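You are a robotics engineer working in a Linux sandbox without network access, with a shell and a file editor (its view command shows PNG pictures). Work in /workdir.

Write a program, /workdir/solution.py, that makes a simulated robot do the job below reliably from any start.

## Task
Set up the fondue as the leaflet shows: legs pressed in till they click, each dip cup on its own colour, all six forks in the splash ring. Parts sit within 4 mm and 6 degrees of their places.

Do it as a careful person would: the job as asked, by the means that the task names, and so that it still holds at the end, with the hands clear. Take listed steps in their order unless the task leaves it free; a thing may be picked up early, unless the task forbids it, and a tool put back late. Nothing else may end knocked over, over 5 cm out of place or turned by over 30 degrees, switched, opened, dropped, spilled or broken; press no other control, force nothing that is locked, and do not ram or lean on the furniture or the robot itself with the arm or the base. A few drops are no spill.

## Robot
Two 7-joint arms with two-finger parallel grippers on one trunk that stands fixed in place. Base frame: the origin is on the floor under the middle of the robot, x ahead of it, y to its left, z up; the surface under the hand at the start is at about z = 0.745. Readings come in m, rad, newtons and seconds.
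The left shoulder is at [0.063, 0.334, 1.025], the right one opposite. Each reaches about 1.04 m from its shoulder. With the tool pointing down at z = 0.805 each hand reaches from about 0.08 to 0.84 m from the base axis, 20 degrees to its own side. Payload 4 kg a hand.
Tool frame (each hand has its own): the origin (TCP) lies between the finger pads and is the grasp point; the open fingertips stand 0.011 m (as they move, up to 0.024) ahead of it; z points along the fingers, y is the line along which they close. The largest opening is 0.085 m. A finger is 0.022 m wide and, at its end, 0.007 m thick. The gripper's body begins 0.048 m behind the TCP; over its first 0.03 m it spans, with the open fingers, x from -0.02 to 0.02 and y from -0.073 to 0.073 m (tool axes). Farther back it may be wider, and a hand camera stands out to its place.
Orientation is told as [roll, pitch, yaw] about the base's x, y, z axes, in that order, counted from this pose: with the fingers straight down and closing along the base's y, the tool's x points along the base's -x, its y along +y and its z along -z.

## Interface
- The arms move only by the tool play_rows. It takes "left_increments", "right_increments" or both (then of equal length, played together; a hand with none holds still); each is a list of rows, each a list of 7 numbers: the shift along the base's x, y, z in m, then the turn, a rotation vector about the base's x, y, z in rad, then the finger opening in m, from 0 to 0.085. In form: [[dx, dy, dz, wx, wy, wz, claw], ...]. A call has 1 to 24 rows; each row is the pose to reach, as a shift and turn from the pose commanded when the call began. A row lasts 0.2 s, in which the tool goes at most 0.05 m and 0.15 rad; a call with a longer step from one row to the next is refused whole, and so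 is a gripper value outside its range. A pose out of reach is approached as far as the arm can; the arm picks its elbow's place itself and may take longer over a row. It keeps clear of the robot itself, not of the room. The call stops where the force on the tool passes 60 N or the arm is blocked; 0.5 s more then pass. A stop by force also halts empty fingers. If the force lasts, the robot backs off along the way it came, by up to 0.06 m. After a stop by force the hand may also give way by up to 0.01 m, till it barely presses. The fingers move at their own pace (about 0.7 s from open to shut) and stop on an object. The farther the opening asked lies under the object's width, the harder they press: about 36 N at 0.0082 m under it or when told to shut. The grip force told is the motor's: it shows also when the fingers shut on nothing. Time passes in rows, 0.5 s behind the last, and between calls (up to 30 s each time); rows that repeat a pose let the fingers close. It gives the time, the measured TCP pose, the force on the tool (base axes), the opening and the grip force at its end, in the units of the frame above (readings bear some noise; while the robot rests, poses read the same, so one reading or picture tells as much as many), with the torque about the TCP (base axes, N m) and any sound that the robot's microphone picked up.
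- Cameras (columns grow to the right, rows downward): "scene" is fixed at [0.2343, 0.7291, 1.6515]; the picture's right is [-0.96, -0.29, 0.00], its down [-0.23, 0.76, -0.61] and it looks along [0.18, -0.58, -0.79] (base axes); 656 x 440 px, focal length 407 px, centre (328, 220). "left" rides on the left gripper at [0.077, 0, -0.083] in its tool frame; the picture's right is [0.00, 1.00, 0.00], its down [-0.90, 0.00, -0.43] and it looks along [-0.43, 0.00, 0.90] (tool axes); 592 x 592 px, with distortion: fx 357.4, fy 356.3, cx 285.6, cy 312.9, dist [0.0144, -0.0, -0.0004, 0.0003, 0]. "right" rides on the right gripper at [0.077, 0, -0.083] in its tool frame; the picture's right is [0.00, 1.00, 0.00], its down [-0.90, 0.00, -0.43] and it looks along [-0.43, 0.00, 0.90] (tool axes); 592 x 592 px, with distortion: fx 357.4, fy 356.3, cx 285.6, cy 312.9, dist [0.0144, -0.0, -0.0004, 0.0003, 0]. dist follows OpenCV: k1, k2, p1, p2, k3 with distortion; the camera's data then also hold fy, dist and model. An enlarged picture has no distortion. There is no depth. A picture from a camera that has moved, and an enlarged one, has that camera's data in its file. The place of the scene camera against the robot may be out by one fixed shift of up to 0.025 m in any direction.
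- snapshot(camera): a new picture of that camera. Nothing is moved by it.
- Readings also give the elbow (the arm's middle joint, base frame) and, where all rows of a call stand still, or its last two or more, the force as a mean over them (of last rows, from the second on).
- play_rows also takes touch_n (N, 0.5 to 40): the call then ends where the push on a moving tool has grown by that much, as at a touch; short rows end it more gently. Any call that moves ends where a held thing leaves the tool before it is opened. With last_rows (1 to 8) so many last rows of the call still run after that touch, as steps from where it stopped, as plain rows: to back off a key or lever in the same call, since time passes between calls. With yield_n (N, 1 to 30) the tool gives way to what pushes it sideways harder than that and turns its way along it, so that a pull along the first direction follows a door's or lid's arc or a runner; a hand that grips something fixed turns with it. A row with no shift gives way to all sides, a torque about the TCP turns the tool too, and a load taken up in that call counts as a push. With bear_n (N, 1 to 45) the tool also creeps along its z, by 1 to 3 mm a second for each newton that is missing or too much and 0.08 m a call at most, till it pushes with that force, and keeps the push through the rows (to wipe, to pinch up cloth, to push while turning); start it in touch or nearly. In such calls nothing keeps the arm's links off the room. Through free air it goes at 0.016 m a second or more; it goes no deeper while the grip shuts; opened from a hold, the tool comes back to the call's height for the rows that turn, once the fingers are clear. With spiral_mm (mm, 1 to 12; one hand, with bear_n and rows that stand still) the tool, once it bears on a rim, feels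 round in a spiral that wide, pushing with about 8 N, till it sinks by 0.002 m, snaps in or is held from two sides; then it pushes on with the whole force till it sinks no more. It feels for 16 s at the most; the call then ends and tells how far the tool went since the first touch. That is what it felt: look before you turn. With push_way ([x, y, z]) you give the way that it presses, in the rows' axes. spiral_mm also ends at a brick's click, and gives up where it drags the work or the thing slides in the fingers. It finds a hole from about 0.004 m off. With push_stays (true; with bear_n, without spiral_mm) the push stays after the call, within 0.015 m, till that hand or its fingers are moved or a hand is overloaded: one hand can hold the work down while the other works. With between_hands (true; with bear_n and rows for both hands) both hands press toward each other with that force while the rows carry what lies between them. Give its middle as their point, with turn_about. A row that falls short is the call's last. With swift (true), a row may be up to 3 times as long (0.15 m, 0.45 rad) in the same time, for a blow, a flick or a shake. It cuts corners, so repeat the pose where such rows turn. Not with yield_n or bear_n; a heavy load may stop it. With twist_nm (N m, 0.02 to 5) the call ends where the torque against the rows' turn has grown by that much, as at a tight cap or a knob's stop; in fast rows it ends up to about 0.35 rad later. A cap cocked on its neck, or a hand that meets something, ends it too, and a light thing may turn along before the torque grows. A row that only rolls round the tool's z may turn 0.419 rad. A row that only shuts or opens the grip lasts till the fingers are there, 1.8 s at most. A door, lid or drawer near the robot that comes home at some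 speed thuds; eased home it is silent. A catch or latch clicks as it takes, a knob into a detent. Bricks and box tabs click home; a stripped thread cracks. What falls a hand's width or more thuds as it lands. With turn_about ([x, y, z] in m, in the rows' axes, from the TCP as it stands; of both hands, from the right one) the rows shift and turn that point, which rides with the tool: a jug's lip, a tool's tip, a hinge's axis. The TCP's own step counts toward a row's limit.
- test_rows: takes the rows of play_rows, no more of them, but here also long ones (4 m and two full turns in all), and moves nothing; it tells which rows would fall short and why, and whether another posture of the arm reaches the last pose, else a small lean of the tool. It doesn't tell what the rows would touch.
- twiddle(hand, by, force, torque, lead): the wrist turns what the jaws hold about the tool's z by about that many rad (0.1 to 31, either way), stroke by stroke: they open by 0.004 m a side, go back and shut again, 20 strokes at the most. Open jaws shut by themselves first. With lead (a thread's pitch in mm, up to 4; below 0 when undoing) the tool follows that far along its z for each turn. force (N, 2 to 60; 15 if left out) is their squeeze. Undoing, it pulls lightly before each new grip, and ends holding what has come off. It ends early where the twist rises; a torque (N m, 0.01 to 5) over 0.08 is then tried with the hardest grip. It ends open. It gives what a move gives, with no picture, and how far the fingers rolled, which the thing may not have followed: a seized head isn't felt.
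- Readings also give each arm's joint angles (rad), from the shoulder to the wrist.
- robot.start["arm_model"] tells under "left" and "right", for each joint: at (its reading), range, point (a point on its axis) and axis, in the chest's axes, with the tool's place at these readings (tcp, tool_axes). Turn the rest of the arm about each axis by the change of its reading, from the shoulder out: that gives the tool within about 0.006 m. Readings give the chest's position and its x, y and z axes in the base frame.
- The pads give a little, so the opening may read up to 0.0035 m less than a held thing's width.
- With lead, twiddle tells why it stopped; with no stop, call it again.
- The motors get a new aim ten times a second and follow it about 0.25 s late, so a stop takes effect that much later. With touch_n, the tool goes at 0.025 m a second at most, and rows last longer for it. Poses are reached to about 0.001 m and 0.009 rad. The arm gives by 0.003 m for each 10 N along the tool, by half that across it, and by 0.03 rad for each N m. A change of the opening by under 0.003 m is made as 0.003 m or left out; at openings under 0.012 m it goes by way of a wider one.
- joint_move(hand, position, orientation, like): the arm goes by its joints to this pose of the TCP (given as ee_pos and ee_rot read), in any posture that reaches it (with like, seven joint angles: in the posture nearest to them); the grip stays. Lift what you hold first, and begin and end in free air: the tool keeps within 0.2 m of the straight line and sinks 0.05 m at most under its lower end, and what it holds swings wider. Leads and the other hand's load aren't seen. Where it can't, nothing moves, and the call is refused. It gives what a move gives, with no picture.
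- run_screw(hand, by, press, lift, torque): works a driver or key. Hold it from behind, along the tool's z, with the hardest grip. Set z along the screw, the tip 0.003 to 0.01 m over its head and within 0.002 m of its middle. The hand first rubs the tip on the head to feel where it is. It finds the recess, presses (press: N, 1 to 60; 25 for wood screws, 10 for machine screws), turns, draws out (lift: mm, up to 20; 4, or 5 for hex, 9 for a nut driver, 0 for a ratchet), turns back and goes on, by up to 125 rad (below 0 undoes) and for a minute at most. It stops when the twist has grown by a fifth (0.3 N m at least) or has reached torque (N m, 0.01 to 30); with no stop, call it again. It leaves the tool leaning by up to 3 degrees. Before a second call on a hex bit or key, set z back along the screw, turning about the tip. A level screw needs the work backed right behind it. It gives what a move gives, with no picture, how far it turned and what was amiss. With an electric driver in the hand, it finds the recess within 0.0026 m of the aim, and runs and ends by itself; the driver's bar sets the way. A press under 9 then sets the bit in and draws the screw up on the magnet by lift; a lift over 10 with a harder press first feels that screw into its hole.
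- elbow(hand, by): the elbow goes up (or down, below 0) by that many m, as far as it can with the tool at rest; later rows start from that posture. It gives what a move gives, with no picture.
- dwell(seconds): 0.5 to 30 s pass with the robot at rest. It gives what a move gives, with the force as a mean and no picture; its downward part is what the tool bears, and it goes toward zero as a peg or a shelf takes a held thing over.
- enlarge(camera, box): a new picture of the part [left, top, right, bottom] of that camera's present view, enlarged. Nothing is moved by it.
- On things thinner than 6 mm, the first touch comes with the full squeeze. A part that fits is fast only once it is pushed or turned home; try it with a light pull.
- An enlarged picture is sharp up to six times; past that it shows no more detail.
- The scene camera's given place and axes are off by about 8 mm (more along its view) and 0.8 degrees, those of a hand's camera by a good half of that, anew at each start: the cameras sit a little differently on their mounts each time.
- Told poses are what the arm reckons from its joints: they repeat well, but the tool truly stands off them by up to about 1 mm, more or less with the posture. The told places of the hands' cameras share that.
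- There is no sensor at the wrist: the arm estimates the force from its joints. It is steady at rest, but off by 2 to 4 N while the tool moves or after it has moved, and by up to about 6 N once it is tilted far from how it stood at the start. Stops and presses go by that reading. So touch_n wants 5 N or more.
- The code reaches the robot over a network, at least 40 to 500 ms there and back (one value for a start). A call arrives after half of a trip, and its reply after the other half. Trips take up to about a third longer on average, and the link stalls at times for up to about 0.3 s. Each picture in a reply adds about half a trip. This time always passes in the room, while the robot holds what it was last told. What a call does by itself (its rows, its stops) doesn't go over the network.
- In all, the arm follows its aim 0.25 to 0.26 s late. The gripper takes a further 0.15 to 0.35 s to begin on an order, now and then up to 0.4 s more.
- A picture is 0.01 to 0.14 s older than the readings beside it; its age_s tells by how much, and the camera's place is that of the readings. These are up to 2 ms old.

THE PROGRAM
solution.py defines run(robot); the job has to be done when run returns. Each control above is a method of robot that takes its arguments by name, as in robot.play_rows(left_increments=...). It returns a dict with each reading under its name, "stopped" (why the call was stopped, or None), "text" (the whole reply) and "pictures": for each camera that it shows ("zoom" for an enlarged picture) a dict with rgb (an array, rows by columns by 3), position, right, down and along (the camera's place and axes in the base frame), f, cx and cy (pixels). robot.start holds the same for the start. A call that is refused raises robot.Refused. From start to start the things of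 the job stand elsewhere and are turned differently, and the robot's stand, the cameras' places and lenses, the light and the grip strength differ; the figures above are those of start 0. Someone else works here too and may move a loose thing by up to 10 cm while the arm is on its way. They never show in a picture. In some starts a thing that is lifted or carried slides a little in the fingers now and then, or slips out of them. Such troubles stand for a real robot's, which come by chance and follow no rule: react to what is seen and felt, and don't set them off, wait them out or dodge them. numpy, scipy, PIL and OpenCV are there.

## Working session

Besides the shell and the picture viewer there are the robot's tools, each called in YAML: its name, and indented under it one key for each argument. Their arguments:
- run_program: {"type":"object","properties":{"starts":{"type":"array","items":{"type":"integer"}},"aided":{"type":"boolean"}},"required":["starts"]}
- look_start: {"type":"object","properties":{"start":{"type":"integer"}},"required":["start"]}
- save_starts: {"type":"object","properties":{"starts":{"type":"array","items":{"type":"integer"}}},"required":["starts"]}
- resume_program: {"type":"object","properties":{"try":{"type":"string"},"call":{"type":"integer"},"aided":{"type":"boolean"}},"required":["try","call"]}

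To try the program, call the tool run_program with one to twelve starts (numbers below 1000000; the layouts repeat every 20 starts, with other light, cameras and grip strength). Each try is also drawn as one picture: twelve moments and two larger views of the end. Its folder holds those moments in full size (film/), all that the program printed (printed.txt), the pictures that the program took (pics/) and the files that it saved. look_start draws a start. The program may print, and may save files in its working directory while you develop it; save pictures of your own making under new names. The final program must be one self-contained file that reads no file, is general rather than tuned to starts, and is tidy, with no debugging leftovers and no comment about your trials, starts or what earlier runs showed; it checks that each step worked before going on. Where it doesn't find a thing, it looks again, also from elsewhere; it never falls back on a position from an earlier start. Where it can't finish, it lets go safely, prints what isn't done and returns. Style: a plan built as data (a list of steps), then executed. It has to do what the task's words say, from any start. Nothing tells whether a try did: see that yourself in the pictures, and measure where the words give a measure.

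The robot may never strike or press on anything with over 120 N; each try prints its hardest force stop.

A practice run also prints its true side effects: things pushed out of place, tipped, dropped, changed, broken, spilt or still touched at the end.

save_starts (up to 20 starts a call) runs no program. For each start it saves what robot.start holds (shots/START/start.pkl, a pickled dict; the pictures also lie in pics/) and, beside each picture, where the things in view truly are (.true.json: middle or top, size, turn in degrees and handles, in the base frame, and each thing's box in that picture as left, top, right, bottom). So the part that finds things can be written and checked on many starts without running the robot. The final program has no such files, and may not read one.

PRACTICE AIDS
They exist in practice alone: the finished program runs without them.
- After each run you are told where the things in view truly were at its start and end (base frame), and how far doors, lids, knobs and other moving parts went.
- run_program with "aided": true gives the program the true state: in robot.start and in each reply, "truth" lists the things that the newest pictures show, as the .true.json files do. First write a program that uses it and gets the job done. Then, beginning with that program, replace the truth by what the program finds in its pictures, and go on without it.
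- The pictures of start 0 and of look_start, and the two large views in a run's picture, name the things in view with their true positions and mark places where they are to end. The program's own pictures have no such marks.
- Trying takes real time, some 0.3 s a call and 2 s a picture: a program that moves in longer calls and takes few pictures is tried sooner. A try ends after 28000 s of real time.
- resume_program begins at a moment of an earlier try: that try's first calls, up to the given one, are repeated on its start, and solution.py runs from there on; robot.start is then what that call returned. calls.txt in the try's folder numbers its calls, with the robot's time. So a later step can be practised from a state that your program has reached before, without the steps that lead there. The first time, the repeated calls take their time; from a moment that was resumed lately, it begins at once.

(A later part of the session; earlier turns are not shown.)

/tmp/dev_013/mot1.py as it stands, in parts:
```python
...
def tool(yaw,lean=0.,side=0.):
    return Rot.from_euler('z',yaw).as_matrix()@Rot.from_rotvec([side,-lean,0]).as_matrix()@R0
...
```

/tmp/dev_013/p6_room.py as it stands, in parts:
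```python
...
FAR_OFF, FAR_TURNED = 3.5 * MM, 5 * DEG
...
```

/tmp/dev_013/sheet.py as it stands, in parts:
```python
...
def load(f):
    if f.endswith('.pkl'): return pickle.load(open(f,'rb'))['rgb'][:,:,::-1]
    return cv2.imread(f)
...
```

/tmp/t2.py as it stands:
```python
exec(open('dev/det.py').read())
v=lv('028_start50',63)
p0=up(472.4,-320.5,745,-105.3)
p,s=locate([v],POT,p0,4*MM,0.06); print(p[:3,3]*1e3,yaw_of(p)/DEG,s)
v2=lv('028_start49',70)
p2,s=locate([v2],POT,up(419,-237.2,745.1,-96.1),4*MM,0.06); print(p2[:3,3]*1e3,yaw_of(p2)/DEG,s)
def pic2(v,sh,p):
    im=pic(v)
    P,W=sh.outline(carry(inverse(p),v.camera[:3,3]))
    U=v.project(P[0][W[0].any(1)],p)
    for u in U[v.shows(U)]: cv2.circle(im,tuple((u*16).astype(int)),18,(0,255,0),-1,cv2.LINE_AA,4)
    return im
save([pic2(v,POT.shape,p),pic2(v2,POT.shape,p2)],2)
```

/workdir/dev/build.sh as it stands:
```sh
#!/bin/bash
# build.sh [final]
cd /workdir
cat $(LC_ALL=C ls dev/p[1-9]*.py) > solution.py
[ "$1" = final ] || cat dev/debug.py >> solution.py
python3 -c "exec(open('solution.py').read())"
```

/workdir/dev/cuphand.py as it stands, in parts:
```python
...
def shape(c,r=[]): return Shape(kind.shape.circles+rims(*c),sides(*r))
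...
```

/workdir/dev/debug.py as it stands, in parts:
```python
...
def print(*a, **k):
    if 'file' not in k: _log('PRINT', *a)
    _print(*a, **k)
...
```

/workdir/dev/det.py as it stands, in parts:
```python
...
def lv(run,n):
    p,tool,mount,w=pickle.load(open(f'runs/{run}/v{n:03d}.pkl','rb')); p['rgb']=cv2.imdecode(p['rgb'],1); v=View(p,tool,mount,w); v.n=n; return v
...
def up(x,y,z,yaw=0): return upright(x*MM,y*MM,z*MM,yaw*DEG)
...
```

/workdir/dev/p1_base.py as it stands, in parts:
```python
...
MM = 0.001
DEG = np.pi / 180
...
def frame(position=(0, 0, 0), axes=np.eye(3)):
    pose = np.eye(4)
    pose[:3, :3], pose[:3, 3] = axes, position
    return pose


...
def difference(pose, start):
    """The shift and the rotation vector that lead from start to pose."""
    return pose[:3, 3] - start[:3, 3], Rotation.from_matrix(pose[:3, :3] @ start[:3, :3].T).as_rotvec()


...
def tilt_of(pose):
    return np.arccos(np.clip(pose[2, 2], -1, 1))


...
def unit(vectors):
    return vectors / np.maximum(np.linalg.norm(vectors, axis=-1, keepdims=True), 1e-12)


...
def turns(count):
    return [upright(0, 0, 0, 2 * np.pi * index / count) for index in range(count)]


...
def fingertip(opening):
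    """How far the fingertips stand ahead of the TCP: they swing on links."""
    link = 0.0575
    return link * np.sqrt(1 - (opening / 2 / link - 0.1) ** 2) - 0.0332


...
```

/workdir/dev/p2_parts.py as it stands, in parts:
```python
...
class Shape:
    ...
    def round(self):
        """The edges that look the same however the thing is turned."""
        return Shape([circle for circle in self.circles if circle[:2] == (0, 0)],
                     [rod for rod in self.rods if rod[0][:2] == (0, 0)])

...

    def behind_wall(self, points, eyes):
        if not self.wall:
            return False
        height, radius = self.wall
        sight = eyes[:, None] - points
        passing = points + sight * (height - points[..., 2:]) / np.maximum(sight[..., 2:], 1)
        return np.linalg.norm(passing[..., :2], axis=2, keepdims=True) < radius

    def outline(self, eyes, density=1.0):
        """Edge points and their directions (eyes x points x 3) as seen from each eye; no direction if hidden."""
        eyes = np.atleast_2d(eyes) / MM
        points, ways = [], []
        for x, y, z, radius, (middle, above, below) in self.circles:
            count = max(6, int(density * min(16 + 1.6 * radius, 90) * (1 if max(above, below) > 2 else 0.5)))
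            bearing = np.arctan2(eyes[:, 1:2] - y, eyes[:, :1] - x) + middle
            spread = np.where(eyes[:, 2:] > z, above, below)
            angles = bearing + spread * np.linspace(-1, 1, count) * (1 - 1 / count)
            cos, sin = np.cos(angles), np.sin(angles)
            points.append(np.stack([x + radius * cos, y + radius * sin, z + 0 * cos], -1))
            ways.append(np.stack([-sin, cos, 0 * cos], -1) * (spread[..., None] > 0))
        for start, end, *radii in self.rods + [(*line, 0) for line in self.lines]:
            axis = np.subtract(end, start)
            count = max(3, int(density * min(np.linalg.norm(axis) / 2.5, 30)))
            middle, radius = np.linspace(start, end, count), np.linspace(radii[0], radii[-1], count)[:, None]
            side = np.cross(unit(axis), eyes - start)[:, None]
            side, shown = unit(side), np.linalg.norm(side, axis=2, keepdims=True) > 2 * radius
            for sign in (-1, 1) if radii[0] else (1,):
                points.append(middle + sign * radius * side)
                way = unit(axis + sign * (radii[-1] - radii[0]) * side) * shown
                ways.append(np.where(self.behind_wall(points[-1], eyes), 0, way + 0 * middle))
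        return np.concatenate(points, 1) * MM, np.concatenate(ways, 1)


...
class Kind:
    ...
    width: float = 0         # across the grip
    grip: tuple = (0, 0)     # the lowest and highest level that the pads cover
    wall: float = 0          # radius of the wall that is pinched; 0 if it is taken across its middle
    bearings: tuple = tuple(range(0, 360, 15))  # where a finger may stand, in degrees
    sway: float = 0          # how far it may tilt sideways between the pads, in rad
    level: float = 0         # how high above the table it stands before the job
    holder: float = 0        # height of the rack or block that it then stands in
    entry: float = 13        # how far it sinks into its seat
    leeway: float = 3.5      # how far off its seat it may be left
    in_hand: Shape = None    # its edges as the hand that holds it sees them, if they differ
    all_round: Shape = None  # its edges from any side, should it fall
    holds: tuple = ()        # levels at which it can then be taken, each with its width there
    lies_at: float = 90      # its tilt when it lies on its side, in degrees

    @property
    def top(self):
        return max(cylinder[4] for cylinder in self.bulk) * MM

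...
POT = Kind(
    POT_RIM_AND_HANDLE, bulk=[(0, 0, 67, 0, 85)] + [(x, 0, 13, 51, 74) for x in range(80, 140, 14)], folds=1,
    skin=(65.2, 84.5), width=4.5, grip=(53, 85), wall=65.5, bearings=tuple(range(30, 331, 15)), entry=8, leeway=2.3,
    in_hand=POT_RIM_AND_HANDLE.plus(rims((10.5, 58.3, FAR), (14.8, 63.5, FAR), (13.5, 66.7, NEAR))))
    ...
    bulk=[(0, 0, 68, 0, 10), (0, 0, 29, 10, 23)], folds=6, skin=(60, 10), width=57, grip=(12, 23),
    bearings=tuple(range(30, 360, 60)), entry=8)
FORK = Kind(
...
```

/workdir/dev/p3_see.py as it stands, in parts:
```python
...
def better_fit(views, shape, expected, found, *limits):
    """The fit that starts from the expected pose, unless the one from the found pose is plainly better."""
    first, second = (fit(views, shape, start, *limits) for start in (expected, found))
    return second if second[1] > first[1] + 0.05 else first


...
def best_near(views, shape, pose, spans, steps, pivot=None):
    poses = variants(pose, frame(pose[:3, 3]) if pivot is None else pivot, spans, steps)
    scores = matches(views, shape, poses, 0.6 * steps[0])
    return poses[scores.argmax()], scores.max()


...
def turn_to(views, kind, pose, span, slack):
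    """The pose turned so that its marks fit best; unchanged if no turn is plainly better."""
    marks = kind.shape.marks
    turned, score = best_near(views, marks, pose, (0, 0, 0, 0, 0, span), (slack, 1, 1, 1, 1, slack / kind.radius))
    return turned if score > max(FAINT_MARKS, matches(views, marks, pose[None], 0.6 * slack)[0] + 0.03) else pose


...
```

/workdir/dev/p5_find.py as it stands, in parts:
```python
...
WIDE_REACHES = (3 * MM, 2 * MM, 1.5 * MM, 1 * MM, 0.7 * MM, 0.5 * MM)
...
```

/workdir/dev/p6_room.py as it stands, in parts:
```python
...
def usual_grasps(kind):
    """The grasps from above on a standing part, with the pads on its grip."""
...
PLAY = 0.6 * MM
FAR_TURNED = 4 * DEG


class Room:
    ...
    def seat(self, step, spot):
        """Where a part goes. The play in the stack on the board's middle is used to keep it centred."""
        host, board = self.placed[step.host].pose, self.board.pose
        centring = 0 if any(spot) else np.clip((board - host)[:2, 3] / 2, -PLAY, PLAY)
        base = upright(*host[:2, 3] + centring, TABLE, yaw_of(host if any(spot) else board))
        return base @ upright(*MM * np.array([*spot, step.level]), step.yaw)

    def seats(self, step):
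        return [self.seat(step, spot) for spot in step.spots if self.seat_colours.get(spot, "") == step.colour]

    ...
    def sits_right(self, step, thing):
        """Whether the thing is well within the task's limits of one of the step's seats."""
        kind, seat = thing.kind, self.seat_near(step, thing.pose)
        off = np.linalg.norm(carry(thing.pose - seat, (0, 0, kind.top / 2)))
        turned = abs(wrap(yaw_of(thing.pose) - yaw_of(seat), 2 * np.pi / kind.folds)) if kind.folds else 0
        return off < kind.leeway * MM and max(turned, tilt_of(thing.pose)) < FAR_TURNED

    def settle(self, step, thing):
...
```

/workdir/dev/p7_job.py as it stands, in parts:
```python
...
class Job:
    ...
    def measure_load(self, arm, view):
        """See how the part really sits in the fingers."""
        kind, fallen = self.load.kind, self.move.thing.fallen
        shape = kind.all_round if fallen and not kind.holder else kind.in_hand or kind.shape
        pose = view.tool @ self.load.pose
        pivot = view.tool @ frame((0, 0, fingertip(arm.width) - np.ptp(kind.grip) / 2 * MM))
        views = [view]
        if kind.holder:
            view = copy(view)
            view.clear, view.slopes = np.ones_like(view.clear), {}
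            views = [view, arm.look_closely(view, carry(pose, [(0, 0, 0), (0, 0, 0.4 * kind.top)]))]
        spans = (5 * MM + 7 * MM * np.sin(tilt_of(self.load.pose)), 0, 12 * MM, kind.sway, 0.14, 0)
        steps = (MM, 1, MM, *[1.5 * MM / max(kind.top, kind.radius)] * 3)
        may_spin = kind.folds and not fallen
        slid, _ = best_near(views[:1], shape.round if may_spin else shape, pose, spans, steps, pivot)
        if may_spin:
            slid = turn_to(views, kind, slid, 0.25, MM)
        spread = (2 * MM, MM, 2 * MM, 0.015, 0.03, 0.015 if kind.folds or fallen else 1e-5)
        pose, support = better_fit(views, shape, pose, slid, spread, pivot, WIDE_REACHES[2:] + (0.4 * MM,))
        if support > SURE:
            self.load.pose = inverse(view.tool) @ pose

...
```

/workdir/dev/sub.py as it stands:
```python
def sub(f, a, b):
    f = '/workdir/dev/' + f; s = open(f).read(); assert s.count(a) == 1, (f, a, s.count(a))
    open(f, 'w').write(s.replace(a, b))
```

View /tmp/a.png

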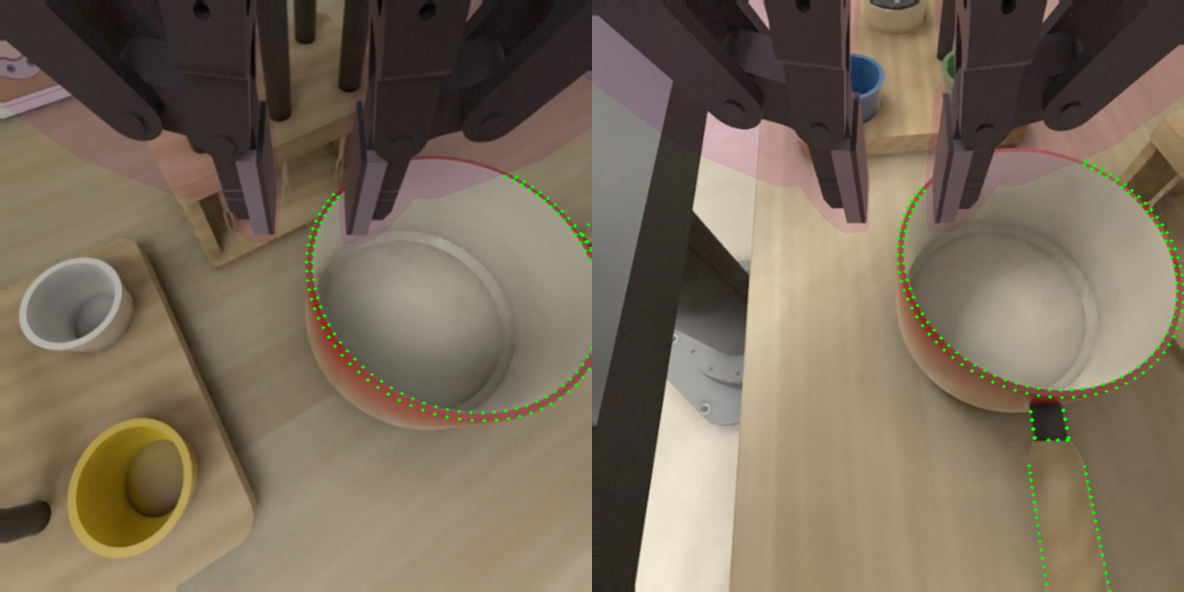

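```bash
cd /workdir; python3 - <<'E'
import sys; sys.path.insert(0,'dev')
from sub import sub
sub('p2_parts.py','''    def behind_wall(self, points, eyes):
        if not self.wall:
            return False
''','''    def clear_of_wall(self, points, eyes):
        if not self.wall:
            return True
''')
sub('p2_parts.py','axis=2, keepdims=True) < radius\n','axis=2, keepdims=True) > radius\n')
sub('p2_parts.py','''                way = unit(axis + sign * (radii[-1] - radii[0]) * side) * shown
                ways.append(np.where(self.behind_wall(points[-1], eyes), 0, way + 0 * middle))
''','''                way = unit(axis + sign * (radii[-1] - radii[0]) * side)
                ways.append(way * (shown & self.clear_of_wall(points[-1], eyes)))
''')
E
python3 /tmp/t2.py
cat > /tmp/t3.py <<'E'
exec(open('dev/det.py').read())
import re,sys
from multiprocessing import Pool
def cases():
    out=[]
    for f in sorted(glob.glob('runs/0*/log.txt')):
        run=f.split('/')[1]
        if int(run[:3]) not in (16,19,20,28): continue
        L=open(f).read().split('\n'); st=None
        for i,l in enumerate(L):
            m=re.search(r'STEP (.*?) \d+\.\ds .* tilt ([\d.]+) (left|right) cost .* lean (\d+)->(\d+)',l)
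            if m: st=dict(name=m.group(1),tilt=float(m.group(2)),first=True,loc=None,grip=None)
            m=re.search(r'locate (\w+) sure .* dyaw \S+ \[(.*?)\] yaw (\S+) tilt \S+ \[(\d+)\]',l)
            if m and st:
                st['kind']=m.group(1); st['pose']=up(*map(float,m.group(2).split()),float(m.group(3))); st['loc']=int(m.group(4))
            m=re.search(r"play_ . +\{'touch_n': 7\} \[(.*?)\]",l)
            if m and st and st['loc'] and st['grip'] is None: st['grip']=np.array(list(map(float,m.group(1).split())))*MM
            m=re.search(r'load ([\d. ]+) slid \[(.*?)\] turned deg \[(.*?)\] foot \[(.*?)\] \[(.*?)\]',l)
            if m and st and st['first'] and st['loc'] and st['tilt']<5:
                st['first']=False
                out.append((run,dict(st),list(map(int,m.group(5).split(','))),m.group(1),m.group(2)))
    return out
def ml(views,kind,lp,width,zspan,sway):
    view=views[0]; shape=kind.in_hand or kind.shape
    pose=view.tool@lp
    pivot=view.tool@frame((0,0,fingertip(width)-np.ptp(kind.grip)/2*MM))
    if kind.holder:
        view=copy(view); view.clear,view.slopes=np.ones_like(view.clear),{}; views=[view,views[1]]
    spans=(5*MM+7*MM*np.sin(tilt_of(lp)),0,zspan,sway,0.14,0)
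    steps=(MM,1,MM,*[1.5*MM/max(kind.top,kind.radius)]*3)
    may_spin=kind.folds
    t=time.process_time()
    slid,_=best_near(views[:1],shape.round if may_spin else shape,pose,spans,steps,pivot)
    if may_spin: slid=turn_to(views,kind,slid,0.25,MM)
    spread=(2*MM,MM,2*MM,0.015,0.03,0.015 if kind.folds else 1e-5)
    p,s=better_fit(views,shape,pose,slid,spread,pivot,WIDE_REACHES[2:]+(0.4*MM,))
    return inverse(view.tool)@p,s,time.process_time()-t
def one(c):
    run,st,ns,sup,slid=c; kind=globals()[st['kind']]
    if st['kind'] not in sys.argv[1].split(','): return
    cv2.setNumThreads(1)
    vl=lv(run,st['loc']); views=[lv(run,n) for n in ns]
    # the tool at the grip: the look pose's axes, put on the part as planned
    best=None
    for g in usual_grasps(kind):
        for roll in turns(1 if kind.folds else 24):
            t=st['pose']@roll@g.pose
            d=np.abs(t[:3,:3]-vl.tool[:3,:3]).max()+np.linalg.norm(t[:3,3]-st['grip'])*20
            if best is None or d<best[0]: best=(d,roll@g.pose)
    lp=inverse(best[1]); w=kind.width*MM
    a,sa,ta=ml(views,kind,lp,w,12*MM,kind.sway)
    b,sb,tb=ml(views,kind,lp,w,max(12,.75*np.ptp(kind.grip))*MM,float(sys.argv[2]) if kind is POT else kind.sway)
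    d=(b-a)[:3,3]*1e3
    return run,st['name'],ns,round(sa,2),round(sb,2),d,(b-lp)[:3,3]*1e3,difference(b,lp)[1]/DEG,round(ta,1),round(tb,1)
if __name__=='__main__':
    with Pool(6) as P: R=[r for r in P.map(one,cases(),1) if r]
    print(len(R),'cases; time',np.mean([r[-2] for r in R]),np.mean([r[-1] for r in R]))
    for r in R:
        if np.abs(r[5]).max()>0.7 or r[4]<0.5: print(*r)
E
nproc; OMP_NUM_THREADS=1 OPENBLAS_NUM_THREADS=1 python3 /tmp/t3.py POT 0;  OMP_NUM_THREADS=1 OPENBLAS_NUM_THREADS=1 python3 /tmp/t3.py POT 0.06
```

```text
[ 471.81 -320.05  745.  ] -105.1177566496435 0.6535243575101519
[ 420.04 -236.06  745.1 ] -95.86177756524312 0.6066504127641419
2
33 cases; time 0.2 0.3
028_start45 pot [77] 0.46 0.46 [0. 0. 0.] [-0.28 -1.77 -0.73] [ 0.57 -0.42 -0.03] 0.2 0.3
028_start46 pot [60] 0.26 0.47 [ 2.49 -0.16  5.69] [-3.12 -0.38 17.27] [ 0.59 -2.51 -0.42] 0.2 0.3
33 cases; time 0.2 2.93030303030303
016_start20 pot [64] 0.55 0.64 [-0.85 -1.37 -2.01] [ 0.37 -1.79  0.72] [ 0.86 -0.35  0.09] 0.2 2.9
016_start24 pot [62] 0.56 0.58 [-0.31  0.49 -0.78] [-0.68  1.53  0.98] [-0.6  -0.13  0.39] 0.2 2.9
019_start32 pot [62] 0.51 0.53 [-0.13  0.45 -0.88] [0.35 1.71 2.12] [-0.56  0.52  0.03] 0.2 3.0
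028_start45 pot [77] 0.46 0.59 [-0.39 -0.06  2.78] [-0.68 -1.83  2.05] [ 0.94 -0.18 -0.09] 0.2 3.0
028_start46 pot [60] 0.26 0.64 [ 1.92 -1.88  5.09] [-3.69 -2.09 16.67] [ 1.49 -2.93  0.15] 0.2 3.0
028_start47 pot [60] 0.6 0.5 [ 0.22 -1.54  1.21] [0.22 0.65 1.99] [ 0.19  0.35 -0.04] 0.2 3.0
028_start51 pot [77] 0.59 0.77 [ 0.45  1.3  -2.46] [-0.67  1.73 -0.63] [-1.03  0.36 -0.02] 0.2 2.8
```

```bash
cd /workdir; sed -i 's/Pool(6)/Pool(2)/' /tmp/t3.py; time OMP_NUM_THREADS=1 OPENBLAS_NUM_THREADS=1 python3 /tmp/t3.py LEG,FORK 0 | tail -40
```

```text
282 cases; time 0.09999999999999999 0.10319148936170211
real	0m34.896s
user	1m4.753s
sys	0m3.828s
```

```bash
cd /workdir; cat dev/stack.py; python3 dev/stack.py 016 019 020 028 | cut -c1-200
```

```text
import re,sys,glob,numpy as np
np.set_printoptions(suppress=True,precision=1,linewidth=220,floatmode='fixed')
V=lambda s:np.array(s.split(),float)
for f in [g for r in sys.argv[1:] for g in sorted(glob.glob(f'runs/{r}_*/log.txt'))]:
    T=open(f).read()
    try:
        a=T.rindex('STEP pot ring'); b=re.findall(r'STEP pot \d',T)[-1]; b=T.rindex(b); c=T.rindex('STEP splash'); d=T.index('STEP fork 1')
    except Exception: continue
    R,P,S,F=T[a:b],T[b:c],T[c:d],T[d:]
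    board=V(re.findall(r'host +[\d. ]*\[(.*?)\]',R)[-1])[:2]
    ring=V(re.search(r'seat \[(.*?)\]',P)[1])[:2]; ring2=V(re.findall(r'host [\d. ]*\[(.*?)\]',P)[-1])[:2]
    lg=re.findall(r'let go at \[(.*?)\] yaw (\S+) tilt (\S+)',P)[-1]; pot=V(re.search(r'seat \[(.*?)\]',S)[1])[:2]
    ld=re.findall(r'load (\S+) (\S+) slid \[(.*?)\] turned deg \[(.*?)\] foot \[(.*?)\] \[(\d+)',P)[-1]
    call=re.findall(r'\. play_ (\w) \{.touch.*?\[(.*?)\]',P)[-1]; tcp=V(call[1])[:2]
    u=(tcp-pot)/np.linalg.norm(tcp-pot); dv=pot-V(lg[0])[:2]
    sp=V(re.search(r'host [\d. ]*\[(.*?)\]',F)[1])[:2]
    print(f.split('/')[1],call[0],'ring',ring-board,'ring2',ring2-board,'letgo',V(lg[0])[:2]-board,'z %.1f'%(V(lg[0])[2]-745),'pot',pot-board,'splash',sp-board,'| toward hand %.1f side %.1f'%(dv@u,u[0]*dv[1]-u[1]*dv[0]),'load',ld[0],ld[1],V(ld[2]),V(ld[3]),ld[5])
016_start20 l ring [0.0 0.6] ring2 [0.5 0.2] letgo [ 0.9 -0.5] z 80.5 pot [0.9 1.7] splash [0.8 1.4] | toward hand 0.0 side 2.2 load 0.79 0.80 [ 0.5 -0.0  1.4] [ 1.1  1.3 -0.4] 64
016_start21 l ring [0.1 0.3] ring2 [0.2 0.1] letgo [0.4 0.0] z 80.6 pot [-0.7  0.6] splash [-0.3  0.0] | toward hand 1.2 side -0.4 load 0.60 0.53 [-0.1  0.1  1.1] [-0.1  0.2 -0.0] 60
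016_start22 l ring [0.5 0.0] ring2 [0.3 0.3] letgo [0.5 0.1] z 80.4 pot [-0.8  0.8] splash [-0.2  2.1] | toward hand 1.4 side 0.3 load 0.75 0.73 [ 0.1 -0.5  1.0] [-0.4  0.0  0.0] 62
016_start23 r ring [-0.2  0.2] ring2 [-0.7  0.4] letgo [-0.7  0.4] z 79.1 pot [-0.9  0.9] splash [-0.9  1.9] | toward hand 0.5 side -0.0 load 0.00 0.80 [ 0.3 -0.2  8.8] [-0.4  0.8 -0.1] 78
016_start24 r ring [0.5 0.7] ring2 [0.5 0.7] letgo [0.9 0.6] z 80.9 pot [1.7 1.2] splash [2.0 1.2] | toward hand -0.7 side 0.7 load 0.29 0.65 [-1.5  0.8  0.4] [-0.3  0.3  0.4] 62
016_start25 l ring [0.2 0.3] ring2 [0.6 0.6] letgo [0.5 0.2] z 80.4 pot [0.2 1.3] splash [0.0 1.4] | toward hand 0.9 side -0.7 load 0.53 0.60 [0.1 0.0 1.6] [-0.1  1.0  0.0] 60
016_start26 l ring [ 0.1 -0.3] ring2 [ 0.3 -0.5] letgo [ 0.0 -1.1] z 78.4 pot [ 1.0 -2.1] splash [ 1.2 -1.9] | toward hand 0.4 side -1.4 load 0.74 0.87 [-0.2 -0.2  3.5] [ 0.2  2.2 -0.5] 60
016_start27 r ring [ 0.5 -0.4] ring2 [-0.4 -0.2] letgo [ 0.3 -0.1] z 80.4 pot [-0.1  1.1] splash [0.0 0.4] | toward hand 1.2 side 0.4 load 0.57 0.60 [-0.3 -0.1  0.9] [-0.2  0.4 -0.1] 60
019_start28 r ring [ 0.2 -0.3] ring2 [ 0.5 -1.5] letgo [ 0.9 -0.1] z 82.4 pot [ 0.3 -3.0] splash [ 0.5 -4.6] | toward hand 0.7 side 2.9 load 0.53 0.60 [-1.6  0.2  0.8] [ 0.0 -1.9  0.1] 84
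019_start29 r ring [ 0.5 -0.3] ring2 [1.0 0.4] letgo [0.9 1.0] z 81.2 pot [ 2.6 -0.4] splash [ 2.7 -1.0] | toward hand 1.1 side -1.9 load 0.90 0.96 [-0.5  0.1  1.0] [-0.6  1.5  0.5] 88
019_start30 r ring [-0.1  0.2] ring2 [-0.2 -0.1] letgo [-1.5 -0.4] z 79.9 pot [0.3 1.1] splash [0.4 0.8] | toward hand 1.3 side -1.9 load 0.66 0.73 [ 0.9 -0.4  2.9] [-0.4  2.5 -0.2] 60
019_start31 r ring [ 0.6 -0.1] ring2 [1.4 0.5] letgo [1.8 1.3] z 79.9 pot [1.2 2.2] splash [2.0 1.0] | toward hand 0.9 side 0.5 load 0.70 0.67 [-0.6 -0.4  1.5] [-0.4 -0.1 -0.1] 62
019_start32 r ring [0.7 0.1] ring2 [ 0.4 -1.2] letgo [ 0.6 -1.7] z 80.9 pot [0.0 0.9] splash [0.1 0.5] | toward hand -1.1 side -2.4 load 0.79 0.77 [0.0 0.3 1.2] [-1.1  1.6  0.2] 62
019_start33 r ring [ 0.0 -0.3] ring2 [-1.0 -0.7] letgo [-0.8 -0.8] z 81.9 pot [ 0.2 -0.2] splash [ 0.8 -0.4] | toward hand -0.9 side 0.7 load 0.86 0.86 [ 0.4  0.9 -0.8] [-1.0  0.6 -1.3] 60
019_start34 l ring [ 0.0 -0.2] ring2 [ 0.1 -0.5] letgo [-0.3 -1.1] z 79.3 pot [0.8 0.3] splash [0.1 0.4] | toward hand 1.2 side 1.3 load 0.45 0.84 [1.2 0.3 6.9] [0.9 2.1 0.6] 78
019_start35 r ring [0.6 0.2] ring2 [-0.2  0.6] letgo [0.4 0.8] z 81.6 pot [-0.1  1.3] splash [0.4 1.9] | toward hand -0.1 side -0.7 load 0.81 0.80 [0.3 0.8 0.8] [-1.2  1.6 -0.0] 69
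020_start36 r ring [ 0.2 -0.5] ring2 [ 1.3 -0.6] letgo [ 0.8 -0.7] z 81.5 pot [-0.1 -1.3] splash [ 0.7 -1.7] | toward hand 0.7 side -0.8 load 0.67 0.65 [ 0.6 -0.4 -0.4] [-0.9 -0.5  0.2] 60
020_start37 r ring [ 0.7 -0.1] ring2 [0.9 0.0] letgo [0.6 0.3] z 81.4 pot [0.0 0.4] splash [-0.3  0.3] | toward hand 0.2 side 0.6 load 0.27 0.77 [-0.7  0.7  3.8] [-0.7  0.5  0.1] 60
020_start38 r ring [0.1 0.1] ring2 [ 1.0 -0.2] letgo [1.6 0.2] z 82.2 pot [ 1.7 -0.2] splash [ 2.3 -0.5] | toward hand -0.0 side -0.4 load 0.64 0.64 [-0.6 -0.8 -1.1] [ 0.6 -0.1  0.3] 70
020_start39 l ring [-0.5 -0.1] ring2 [ 0.2 -0.3] letgo [0.5 0.6] z 82.4 pot [ 0.5 -0.5] splash [ 0.7 -0.2] | toward hand -0.7 side 0.8 load 0.74 0.75 [-0.6  0.7 -1.2] [-1.1  0.2 -0.1] 61
020_start40 l ring [-0.2 -0.6] ring2 [ 1.3 -1.6] letgo [ 1.5 -1.7] z 159.8 pot [ 1.3 -1.5] splash [ 0.4 -1.3] | toward hand 0.1 side 0.3 load 0.33 0.53 [ 0.0 -0.0  2.5] [ 0.0  0.6 -0.7] 84
020_start41 l ring [0.2 0.3] ring2 [ 0.4 -0.1] letgo [0.4 0.2] z 81.7 pot [-0.3 -0.9] splash [-0.2  0.5] | toward hand 0.5 side 1.2 load 0.68 0.64 [-0.9  0.2 -0.6] [-0.8 -0.1 -0.2] 61
020_start42 l ring [-0.1  0.2] ring2 [0.2 0.2] letgo [ 1.0 -0.6] z 79.1 pot [-0.2  0.0] splash [-0.6 -0.8] | toward hand 1.3 side 0.3 load 0.50 0.58 [1.0 0.4 3.1] [-0.1 -0.5  0.0] 71
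020_start43 r ring [0.2 0.3] ring2 [ 0.2 -0.7] letgo [-0.2 -0.2] z 81.6 pot [ 0.3 -0.8] splash [ 0.3 -0.6] | toward hand -0.7 side -0.2 load 0.69 0.69 [ 0.1  0.4 -0.7] [-0.6  0.4  0.0] 69
028_start44 r ring [0.2 0.4] ring2 [ 1.9 -0.2] letgo [ 2.4 -0.8] z 81.8 pot [ 1.1 -0.5] splash [ 2.1 -0.5] | toward hand 0.1 side 1.3 load 0.72 0.73 [-0.4  0.7 -0.9] [-0.6  0.2 -0.1] 68
028_start45 l ring [0.2 0.2] ring2 [0.3 0.3] letgo [0.1 0.1] z 84.4 pot [0.3 0.5] splash [0.3 0.4] | toward hand 0.4 side 0.1 load 0.48 0.41 [ 0.3 -1.1 -1.0] [ 0.5 -0.3 -0.1] 77
028_start47 r ring [-0.1 -0.1] ring2 [-0.5 -0.4] letgo [-0.8 -0.6] z 81.9 pot [-1.0 -0.4] splash [-1.1 -0.7] | toward hand 0.2 side 0.2 load 0.64 0.63 [-0.4  1.2 -0.4] [-0.1  0.1 -0.1] 60
028_start48 r ring [-0.1  0.1] ring2 [-0.2  0.2] letgo [-0.8 -0.6] z 81.6 pot [0.0 0.4] splash [-0.5  0.4] | toward hand -0.9 side -1.0 load 0.57 0.51 [-0.1  0.5 -0.4] [-0.6 -0.4 -0.0] 60
028_start49 r ring [ 0.3 -0.2] ring2 [-0.1  0.5] letgo [ 0.3 -0.1] z 81.7 pot [ 1.4 -0.5] splash [ 0.9 -1.1] | toward hand 0.9 side -0.8 load 0.39 0.67 [-1.3 -0.3 -0.1] [-0.9 -0.4  2.0] 71
028_start50 r ring [0.0 0.1] ring2 [ 0.3 -0.6] letgo [0.4 0.1] z 81.3 pot [ 0.4 -0.5] splash [ 0.9 -1.5] | toward hand -0.6 side 0.1 load 0.69 0.67 [ 0.0 -0.2 -0.1] [-1.1 -0.2  0.0] 64
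028_start51 r ring [-0.1  0.2] ring2 [ 0.4 -0.8] letgo [0.7 0.4] z 81.4 pot [-0.1  0.0] splash [0.2 0.7] | toward hand -0.3 side 0.8 load 0.73 0.59 [-0.7  0.7 -1.5] [-0.8  0.3 -0.2] 77
```

```bash
cd /workdir; python3 - <<'E'
import sys; sys.path.insert(0,'dev')
from sub import sub
sub('p7_job.py','''        spans = (5 * MM + 7 * MM * np.sin(tilt_of(self.load.pose)), 0, 12 * MM, kind.sway, 0.14, 0)
''','''        sideways, down = 5 + 7 * np.sin(tilt_of(self.load.pose)), max(12, 0.75 * np.ptp(kind.grip))
        spans = (sideways * MM, 0, down * MM, kind.sway, 0.14, 0)
''')
sub('p6_room.py','''        centring = 0 if any(spot) else np.clip((board - host)[:2, 3] / 2, -PLAY, PLAY)
''','''        centring = np.clip((board - host)[:2, 3] / 2, -PLAY, PLAY)
''')
sub('p6_room.py','''        """Whether the thing is well within the task's limits of one of the step's seats."""
''','''        """Whether the thing is well within the task's limits of one of the step's seats. Early tries must do better."""
''')
sub('p6_room.py','''        return off < kind.leeway * MM and max(turned, tilt_of(thing.pose)) < FAR_TURNED
''','''        leeway = min(FAR_OFF, (kind.leeway + len(self.tried) / 4) * MM)
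        return off < leeway and max(turned, tilt_of(thing.pose)) < FAR_TURNED
''')
sub('p6_room.py','FAR_TURNED = 4 * DEG\n','FAR_OFF, FAR_TURNED = 3.5 * MM, 4 * DEG\n')
sub('p2_parts.py','# how far off its seat it may be left\n','# how far off its seat it should be left at most\n')
sub('p2_parts.py','entry=8, leeway=2.3,','entry=8, leeway=1.4,')
sub('p2_parts.py','''    bearings=tuple(range(30, 360, 60)), entry=8)''','''    bearings=tuple(range(30, 360, 60)), entry=8, leeway=1.9)''')
E
cat dev/p[1-9]*.py | awk 'length>120'; dev/build.sh; cat dev/plansim.py | head -50; time python3 dev/plansim.py 0 1 2 3 4 5 6 7 8 9 10 11 12 13 14 15 16 17 18 19 | cut -c1-200 | tail -25
```

```text
"""Offline: plan and route the whole job on the true layouts, with a robot that does as told."""
import pickle,time,json,sys,glob
for f in sorted(glob.glob('dev/p[1-9]*.py')): exec(open(f).read())
np.set_printoptions(suppress=True,precision=2,linewidth=200)
KN={'burner cup':BURNER,'flame regulator':REGULATOR,'pot ring':POT_RING,'fondue pot':POT,'splash ring':SPLASH_RING,'fondue fork':FORK}
def world(s,rng=None):
    T={}
    for f in glob.glob(f'shots/{s}/pics/*.true.json'):
        for t in json.load(open(f))['things']: T[t['name'],tuple(t['centre'])]=t
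    T=list(T.values()); b=[t for t in T if t['name']=='fondue board'][0]
    room=Room(upright(*b['centre'][:2],TABLE,b['yaw']*DEG)); x,y=b['centre'][:2]
    room.seat_colours=dict(zip(CUP_SEATS,TINTS))
    for t in T:
        k=CUP if 'dip cup' in t['name'] else KN.get(t['name'])
        if k:
            p=upright(*t['centre'][:2],TABLE+k.level*MM,t['yaw']*DEG)@upright(-.04 if k is POT else 0,-.0125 if k is POT_RING else 0,0)
            room.loose.append(Thing(k,p,t['name'].split()[0] if k is CUP else ''))
    for i in range(3): room.loose.append(Thing(LEG,upright(x+.13+.05*i,y+.235,TABLE+.004)))
    room.leaflet=upright(max([x+.275]+[t.pose[0,3]+.04 for t in room.loose if t.kind is CUP and abs(t.pose[1,3]-y)<.2]),y+.02,TABLE)
    room.note_holders()
    return room
def fake(s):
    class R: start=pickle.load(open(f'shots/{s}/start.pkl','rb'))
    job=Job(R)
    for a in job.arms:
        def go(goal,*r,a=a,**k):
            if a.ease(goal)<-.12: print('   !!reach',a.name,goal[:3,3],a.posture(goal))
            a.aim=goal; return True
        a.move=a.swing=go
        a.grip=lambda o,a=a: job.readings.update({a.name+'_gripper_width':min(o,WIDEST)})
    job.check_hold=lambda arm:None
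    return job
def carry_out(job,move):
    room=job.room; thing,arm,grasp=move.thing,move.arm,move.grasp; k=thing.kind
    job.travel(arm,raised(thing.pose@grasp.pose,look_height(k)),grasp.opening); arm.grip(grasp.width); arm.move(raised(thing.pose@grasp.pose,lift_height(thing)))
    room.loose.remove(thing); job.load=Thing(k,inverse(grasp.pose)); job.move=move
    job.travel(arm,raised(move.goal,hover_height(k))@grasp.pose); job.load=None; arm.grip(grasp.opening); arm.move(raised(move.goal@grasp.pose,look_height(k)))
    t=Thing(k,move.goal,thing.colour)
    if t.fallen: t.pose=tipped(k,t.middle,np.arctan2(t.pose[1,2],t.pose[0,2]),tilt_of(t.pose))
    room.loose.append(t); return t
def tag(move):
    a,b=move.thing.pose@move.grasp.pose,move.goal@move.grasp.pose
    return f"{move.arm.name[0]}{np.arccos(min(1,-a[2,2]))/DEG:.0f}"+(f">{np.arccos(min(1,-b[2,2]))/DEG:.0f}" if move.thing.fallen else '')+('' if move.to_seat else 'OPEN')+(f"({move.cost:.0f})" if move.cost>4 else '')
def do_step(job,step,out):
    room=job.room
    for _ in range(4):
        move=job.choose(step,[t for t in room.loose if t.sort==step.sort]); t=carry_out(job,move)
        out.append(f"{step.name[:2]}:"+tag(move))
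        if move.to_seat: return room.settle(step,t)
    raise Failed('loops')
0 4s bu:l10 fl:l0 le:l0 le:l0 le:l0 wh:r0 bl:l0 ye:l0 gr:l0 po:l0 po:l0 sp:l0 fo:r0 fo:r0 fo:r0 fo:r0 fo:r0 fo:r0
1 5s bu:l20 fl:l0 le:l0 le:l0 le:l0 wh:l0 bl:l0 ye:l0 gr:l0 po:l0 po:l0 sp:l0 fo:r10 fo:r10 fo:r10 fo:r0 fo:r0 fo:r0
2 5s bu:l0 fl:l0 le:l0 le:l0 le:l0 wh:r0 bl:l0 ye:l0 gr:l0 po:l0 po:l0 sp:l0 fo:r10 fo:r10 fo:r10 fo:r0 fo:r10 fo:r0
3 5s bu:l10 fl:l0 le:l0 le:l0 le:l0 wh:r0 bl:l0 ye:r0 gr:l0 po:l0 po:r0 sp:l0 fo:r10 fo:r0 fo:r10 fo:r0 fo:r0 fo:r0
4 5s bu:l0 fl:l0 le:l0 le:l0 le:l0 wh:r0 bl:l10 ye:l0 gr:l0 po:l0 po:r0 sp:l0 fo:r10 fo:r0 fo:r10 fo:r0 fo:r10 fo:r0
5 6s bu:l10 fl:l0 le:l0 le:l0 le:l0 wh:r10 bl:l0 ye:l0 gr:l0 po:l0 po:l0 sp:l0 fo:l10 fo:l20 fo:r0 fo:r20 fo:r10 fo:r10
6 4s bu:l0 fl:l10 le:l0 le:l0 le:l0 wh:r0 bl:l0 ye:l0 gr:l10 po:l0 po:l0 sp:l0 fo:l10 fo:l10 fo:r10 fo:r0 fo:r0 fo:r0
7 4s bu:l0 fl:l0 le:l0 le:l0 le:l0 wh:r0 bl:r0 ye:l20 gr:r0 po:l0 po:r0 sp:l0 fo:r0 fo:r0 fo:r0 fo:r0 fo:r0 fo:r0
8 4s bu:l10 fl:l0 le:l0 le:l0 le:l0 wh:r0 bl:l0 ye:l0 gr:l0 po:l0 po:r0 sp:l0 fo:r0 fo:r0 fo:r0 fo:r0 fo:r0 fo:r0
9 5s bu:l10 fl:l30(5) le:l0 le:l0 le:l0 wh:r0 bl:r0 ye:l0 gr:r0 po:l0 po:r0 sp:l0 fo:r0 fo:r0 fo:r0 fo:r0 fo:r0 fo:r0
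10 6s bu:l0 fl:l0 le:l0 le:l0 le:l10 wh:r0 bl:r0 ye:r10 gr:r0 po:l0 po:r0 sp:l0 fo:r10 fo:r10 fo:r10 fo:r0 fo:r10 fo:r0
11 4s bu:l0 fl:l0 le:l0 le:l0 le:l0 wh:r0 bl:l0 ye:l0 gr:l0 po:l0 po:r0 sp:l0 fo:r10 fo:r0 fo:r10 fo:r0 fo:r0 fo:r0
12 5s bu:l0 fl:l0 le:l0 le:l0 le:l10 wh:r10 bl:l0 ye:r10 gr:l10 po:l0 po:r0 sp:l20 fo:r20 fo:r10 fo:r20 fo:r20 fo:r20 fo:r10
13 5s bu:l10 fl:l0 le:l0 le:l0 le:l0 wh:r0 bl:l20 ye:r0 gr:r0 po:l0 po:r0 sp:l0 fo:r0 fo:r0 fo:r0 fo:r0 fo:r0 fo:r0
14 4s bu:l10 fl:l0 le:l0 le:l0 le:l0 wh:r0 bl:l10 ye:l0 gr:l0 po:l0 po:l0 sp:l0 fo:r10 fo:r0 fo:r10 fo:r0 fo:r0 fo:r0
15 4s bu:l10 fl:l0 le:l0 le:l0 le:l0 wh:l0 bl:l0 ye:l0 gr:l0 po:l0 po:r0 sp:l0 fo:r10 fo:r10 fo:r10 fo:r10 fo:r10 fo:r10
16 5s bu:l10 fl:l20 le:l0 le:l0 le:l0 wh:r10 bl:l0 ye:l0 gr:l0 po:l0 po:r0 sp:l0 fo:l10 fo:l10 fo:r10 fo:r0 fo:r10 fo:r0
17 4s bu:l10 fl:l0 le:l0 le:l0 le:l0 wh:l0 bl:l10 ye:l0 gr:r0 po:l0 po:r0 sp:l0 fo:r0 fo:r0 fo:r10 fo:r0 fo:r0 fo:r0
18 4s bu:l10 fl:l0 le:l0 le:l0 le:l0 wh:r0 bl:r0 ye:l0 gr:l0 po:l0 po:r0 sp:l0 fo:r0 fo:r0 fo:r0 fo:r0 fo:r0 fo:r0
19 4s bu:l10 fl:l0 le:l0 le:l0 le:l0 wh:r0 bl:l0 ye:l0 gr:l0 po:l0 po:l0 sp:l0 fo:r10 fo:r0 fo:r10 fo:r0 fo:r10 fo:r0
real	1m34.080s
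user	1m25.126s
sys	0m0.332s
```

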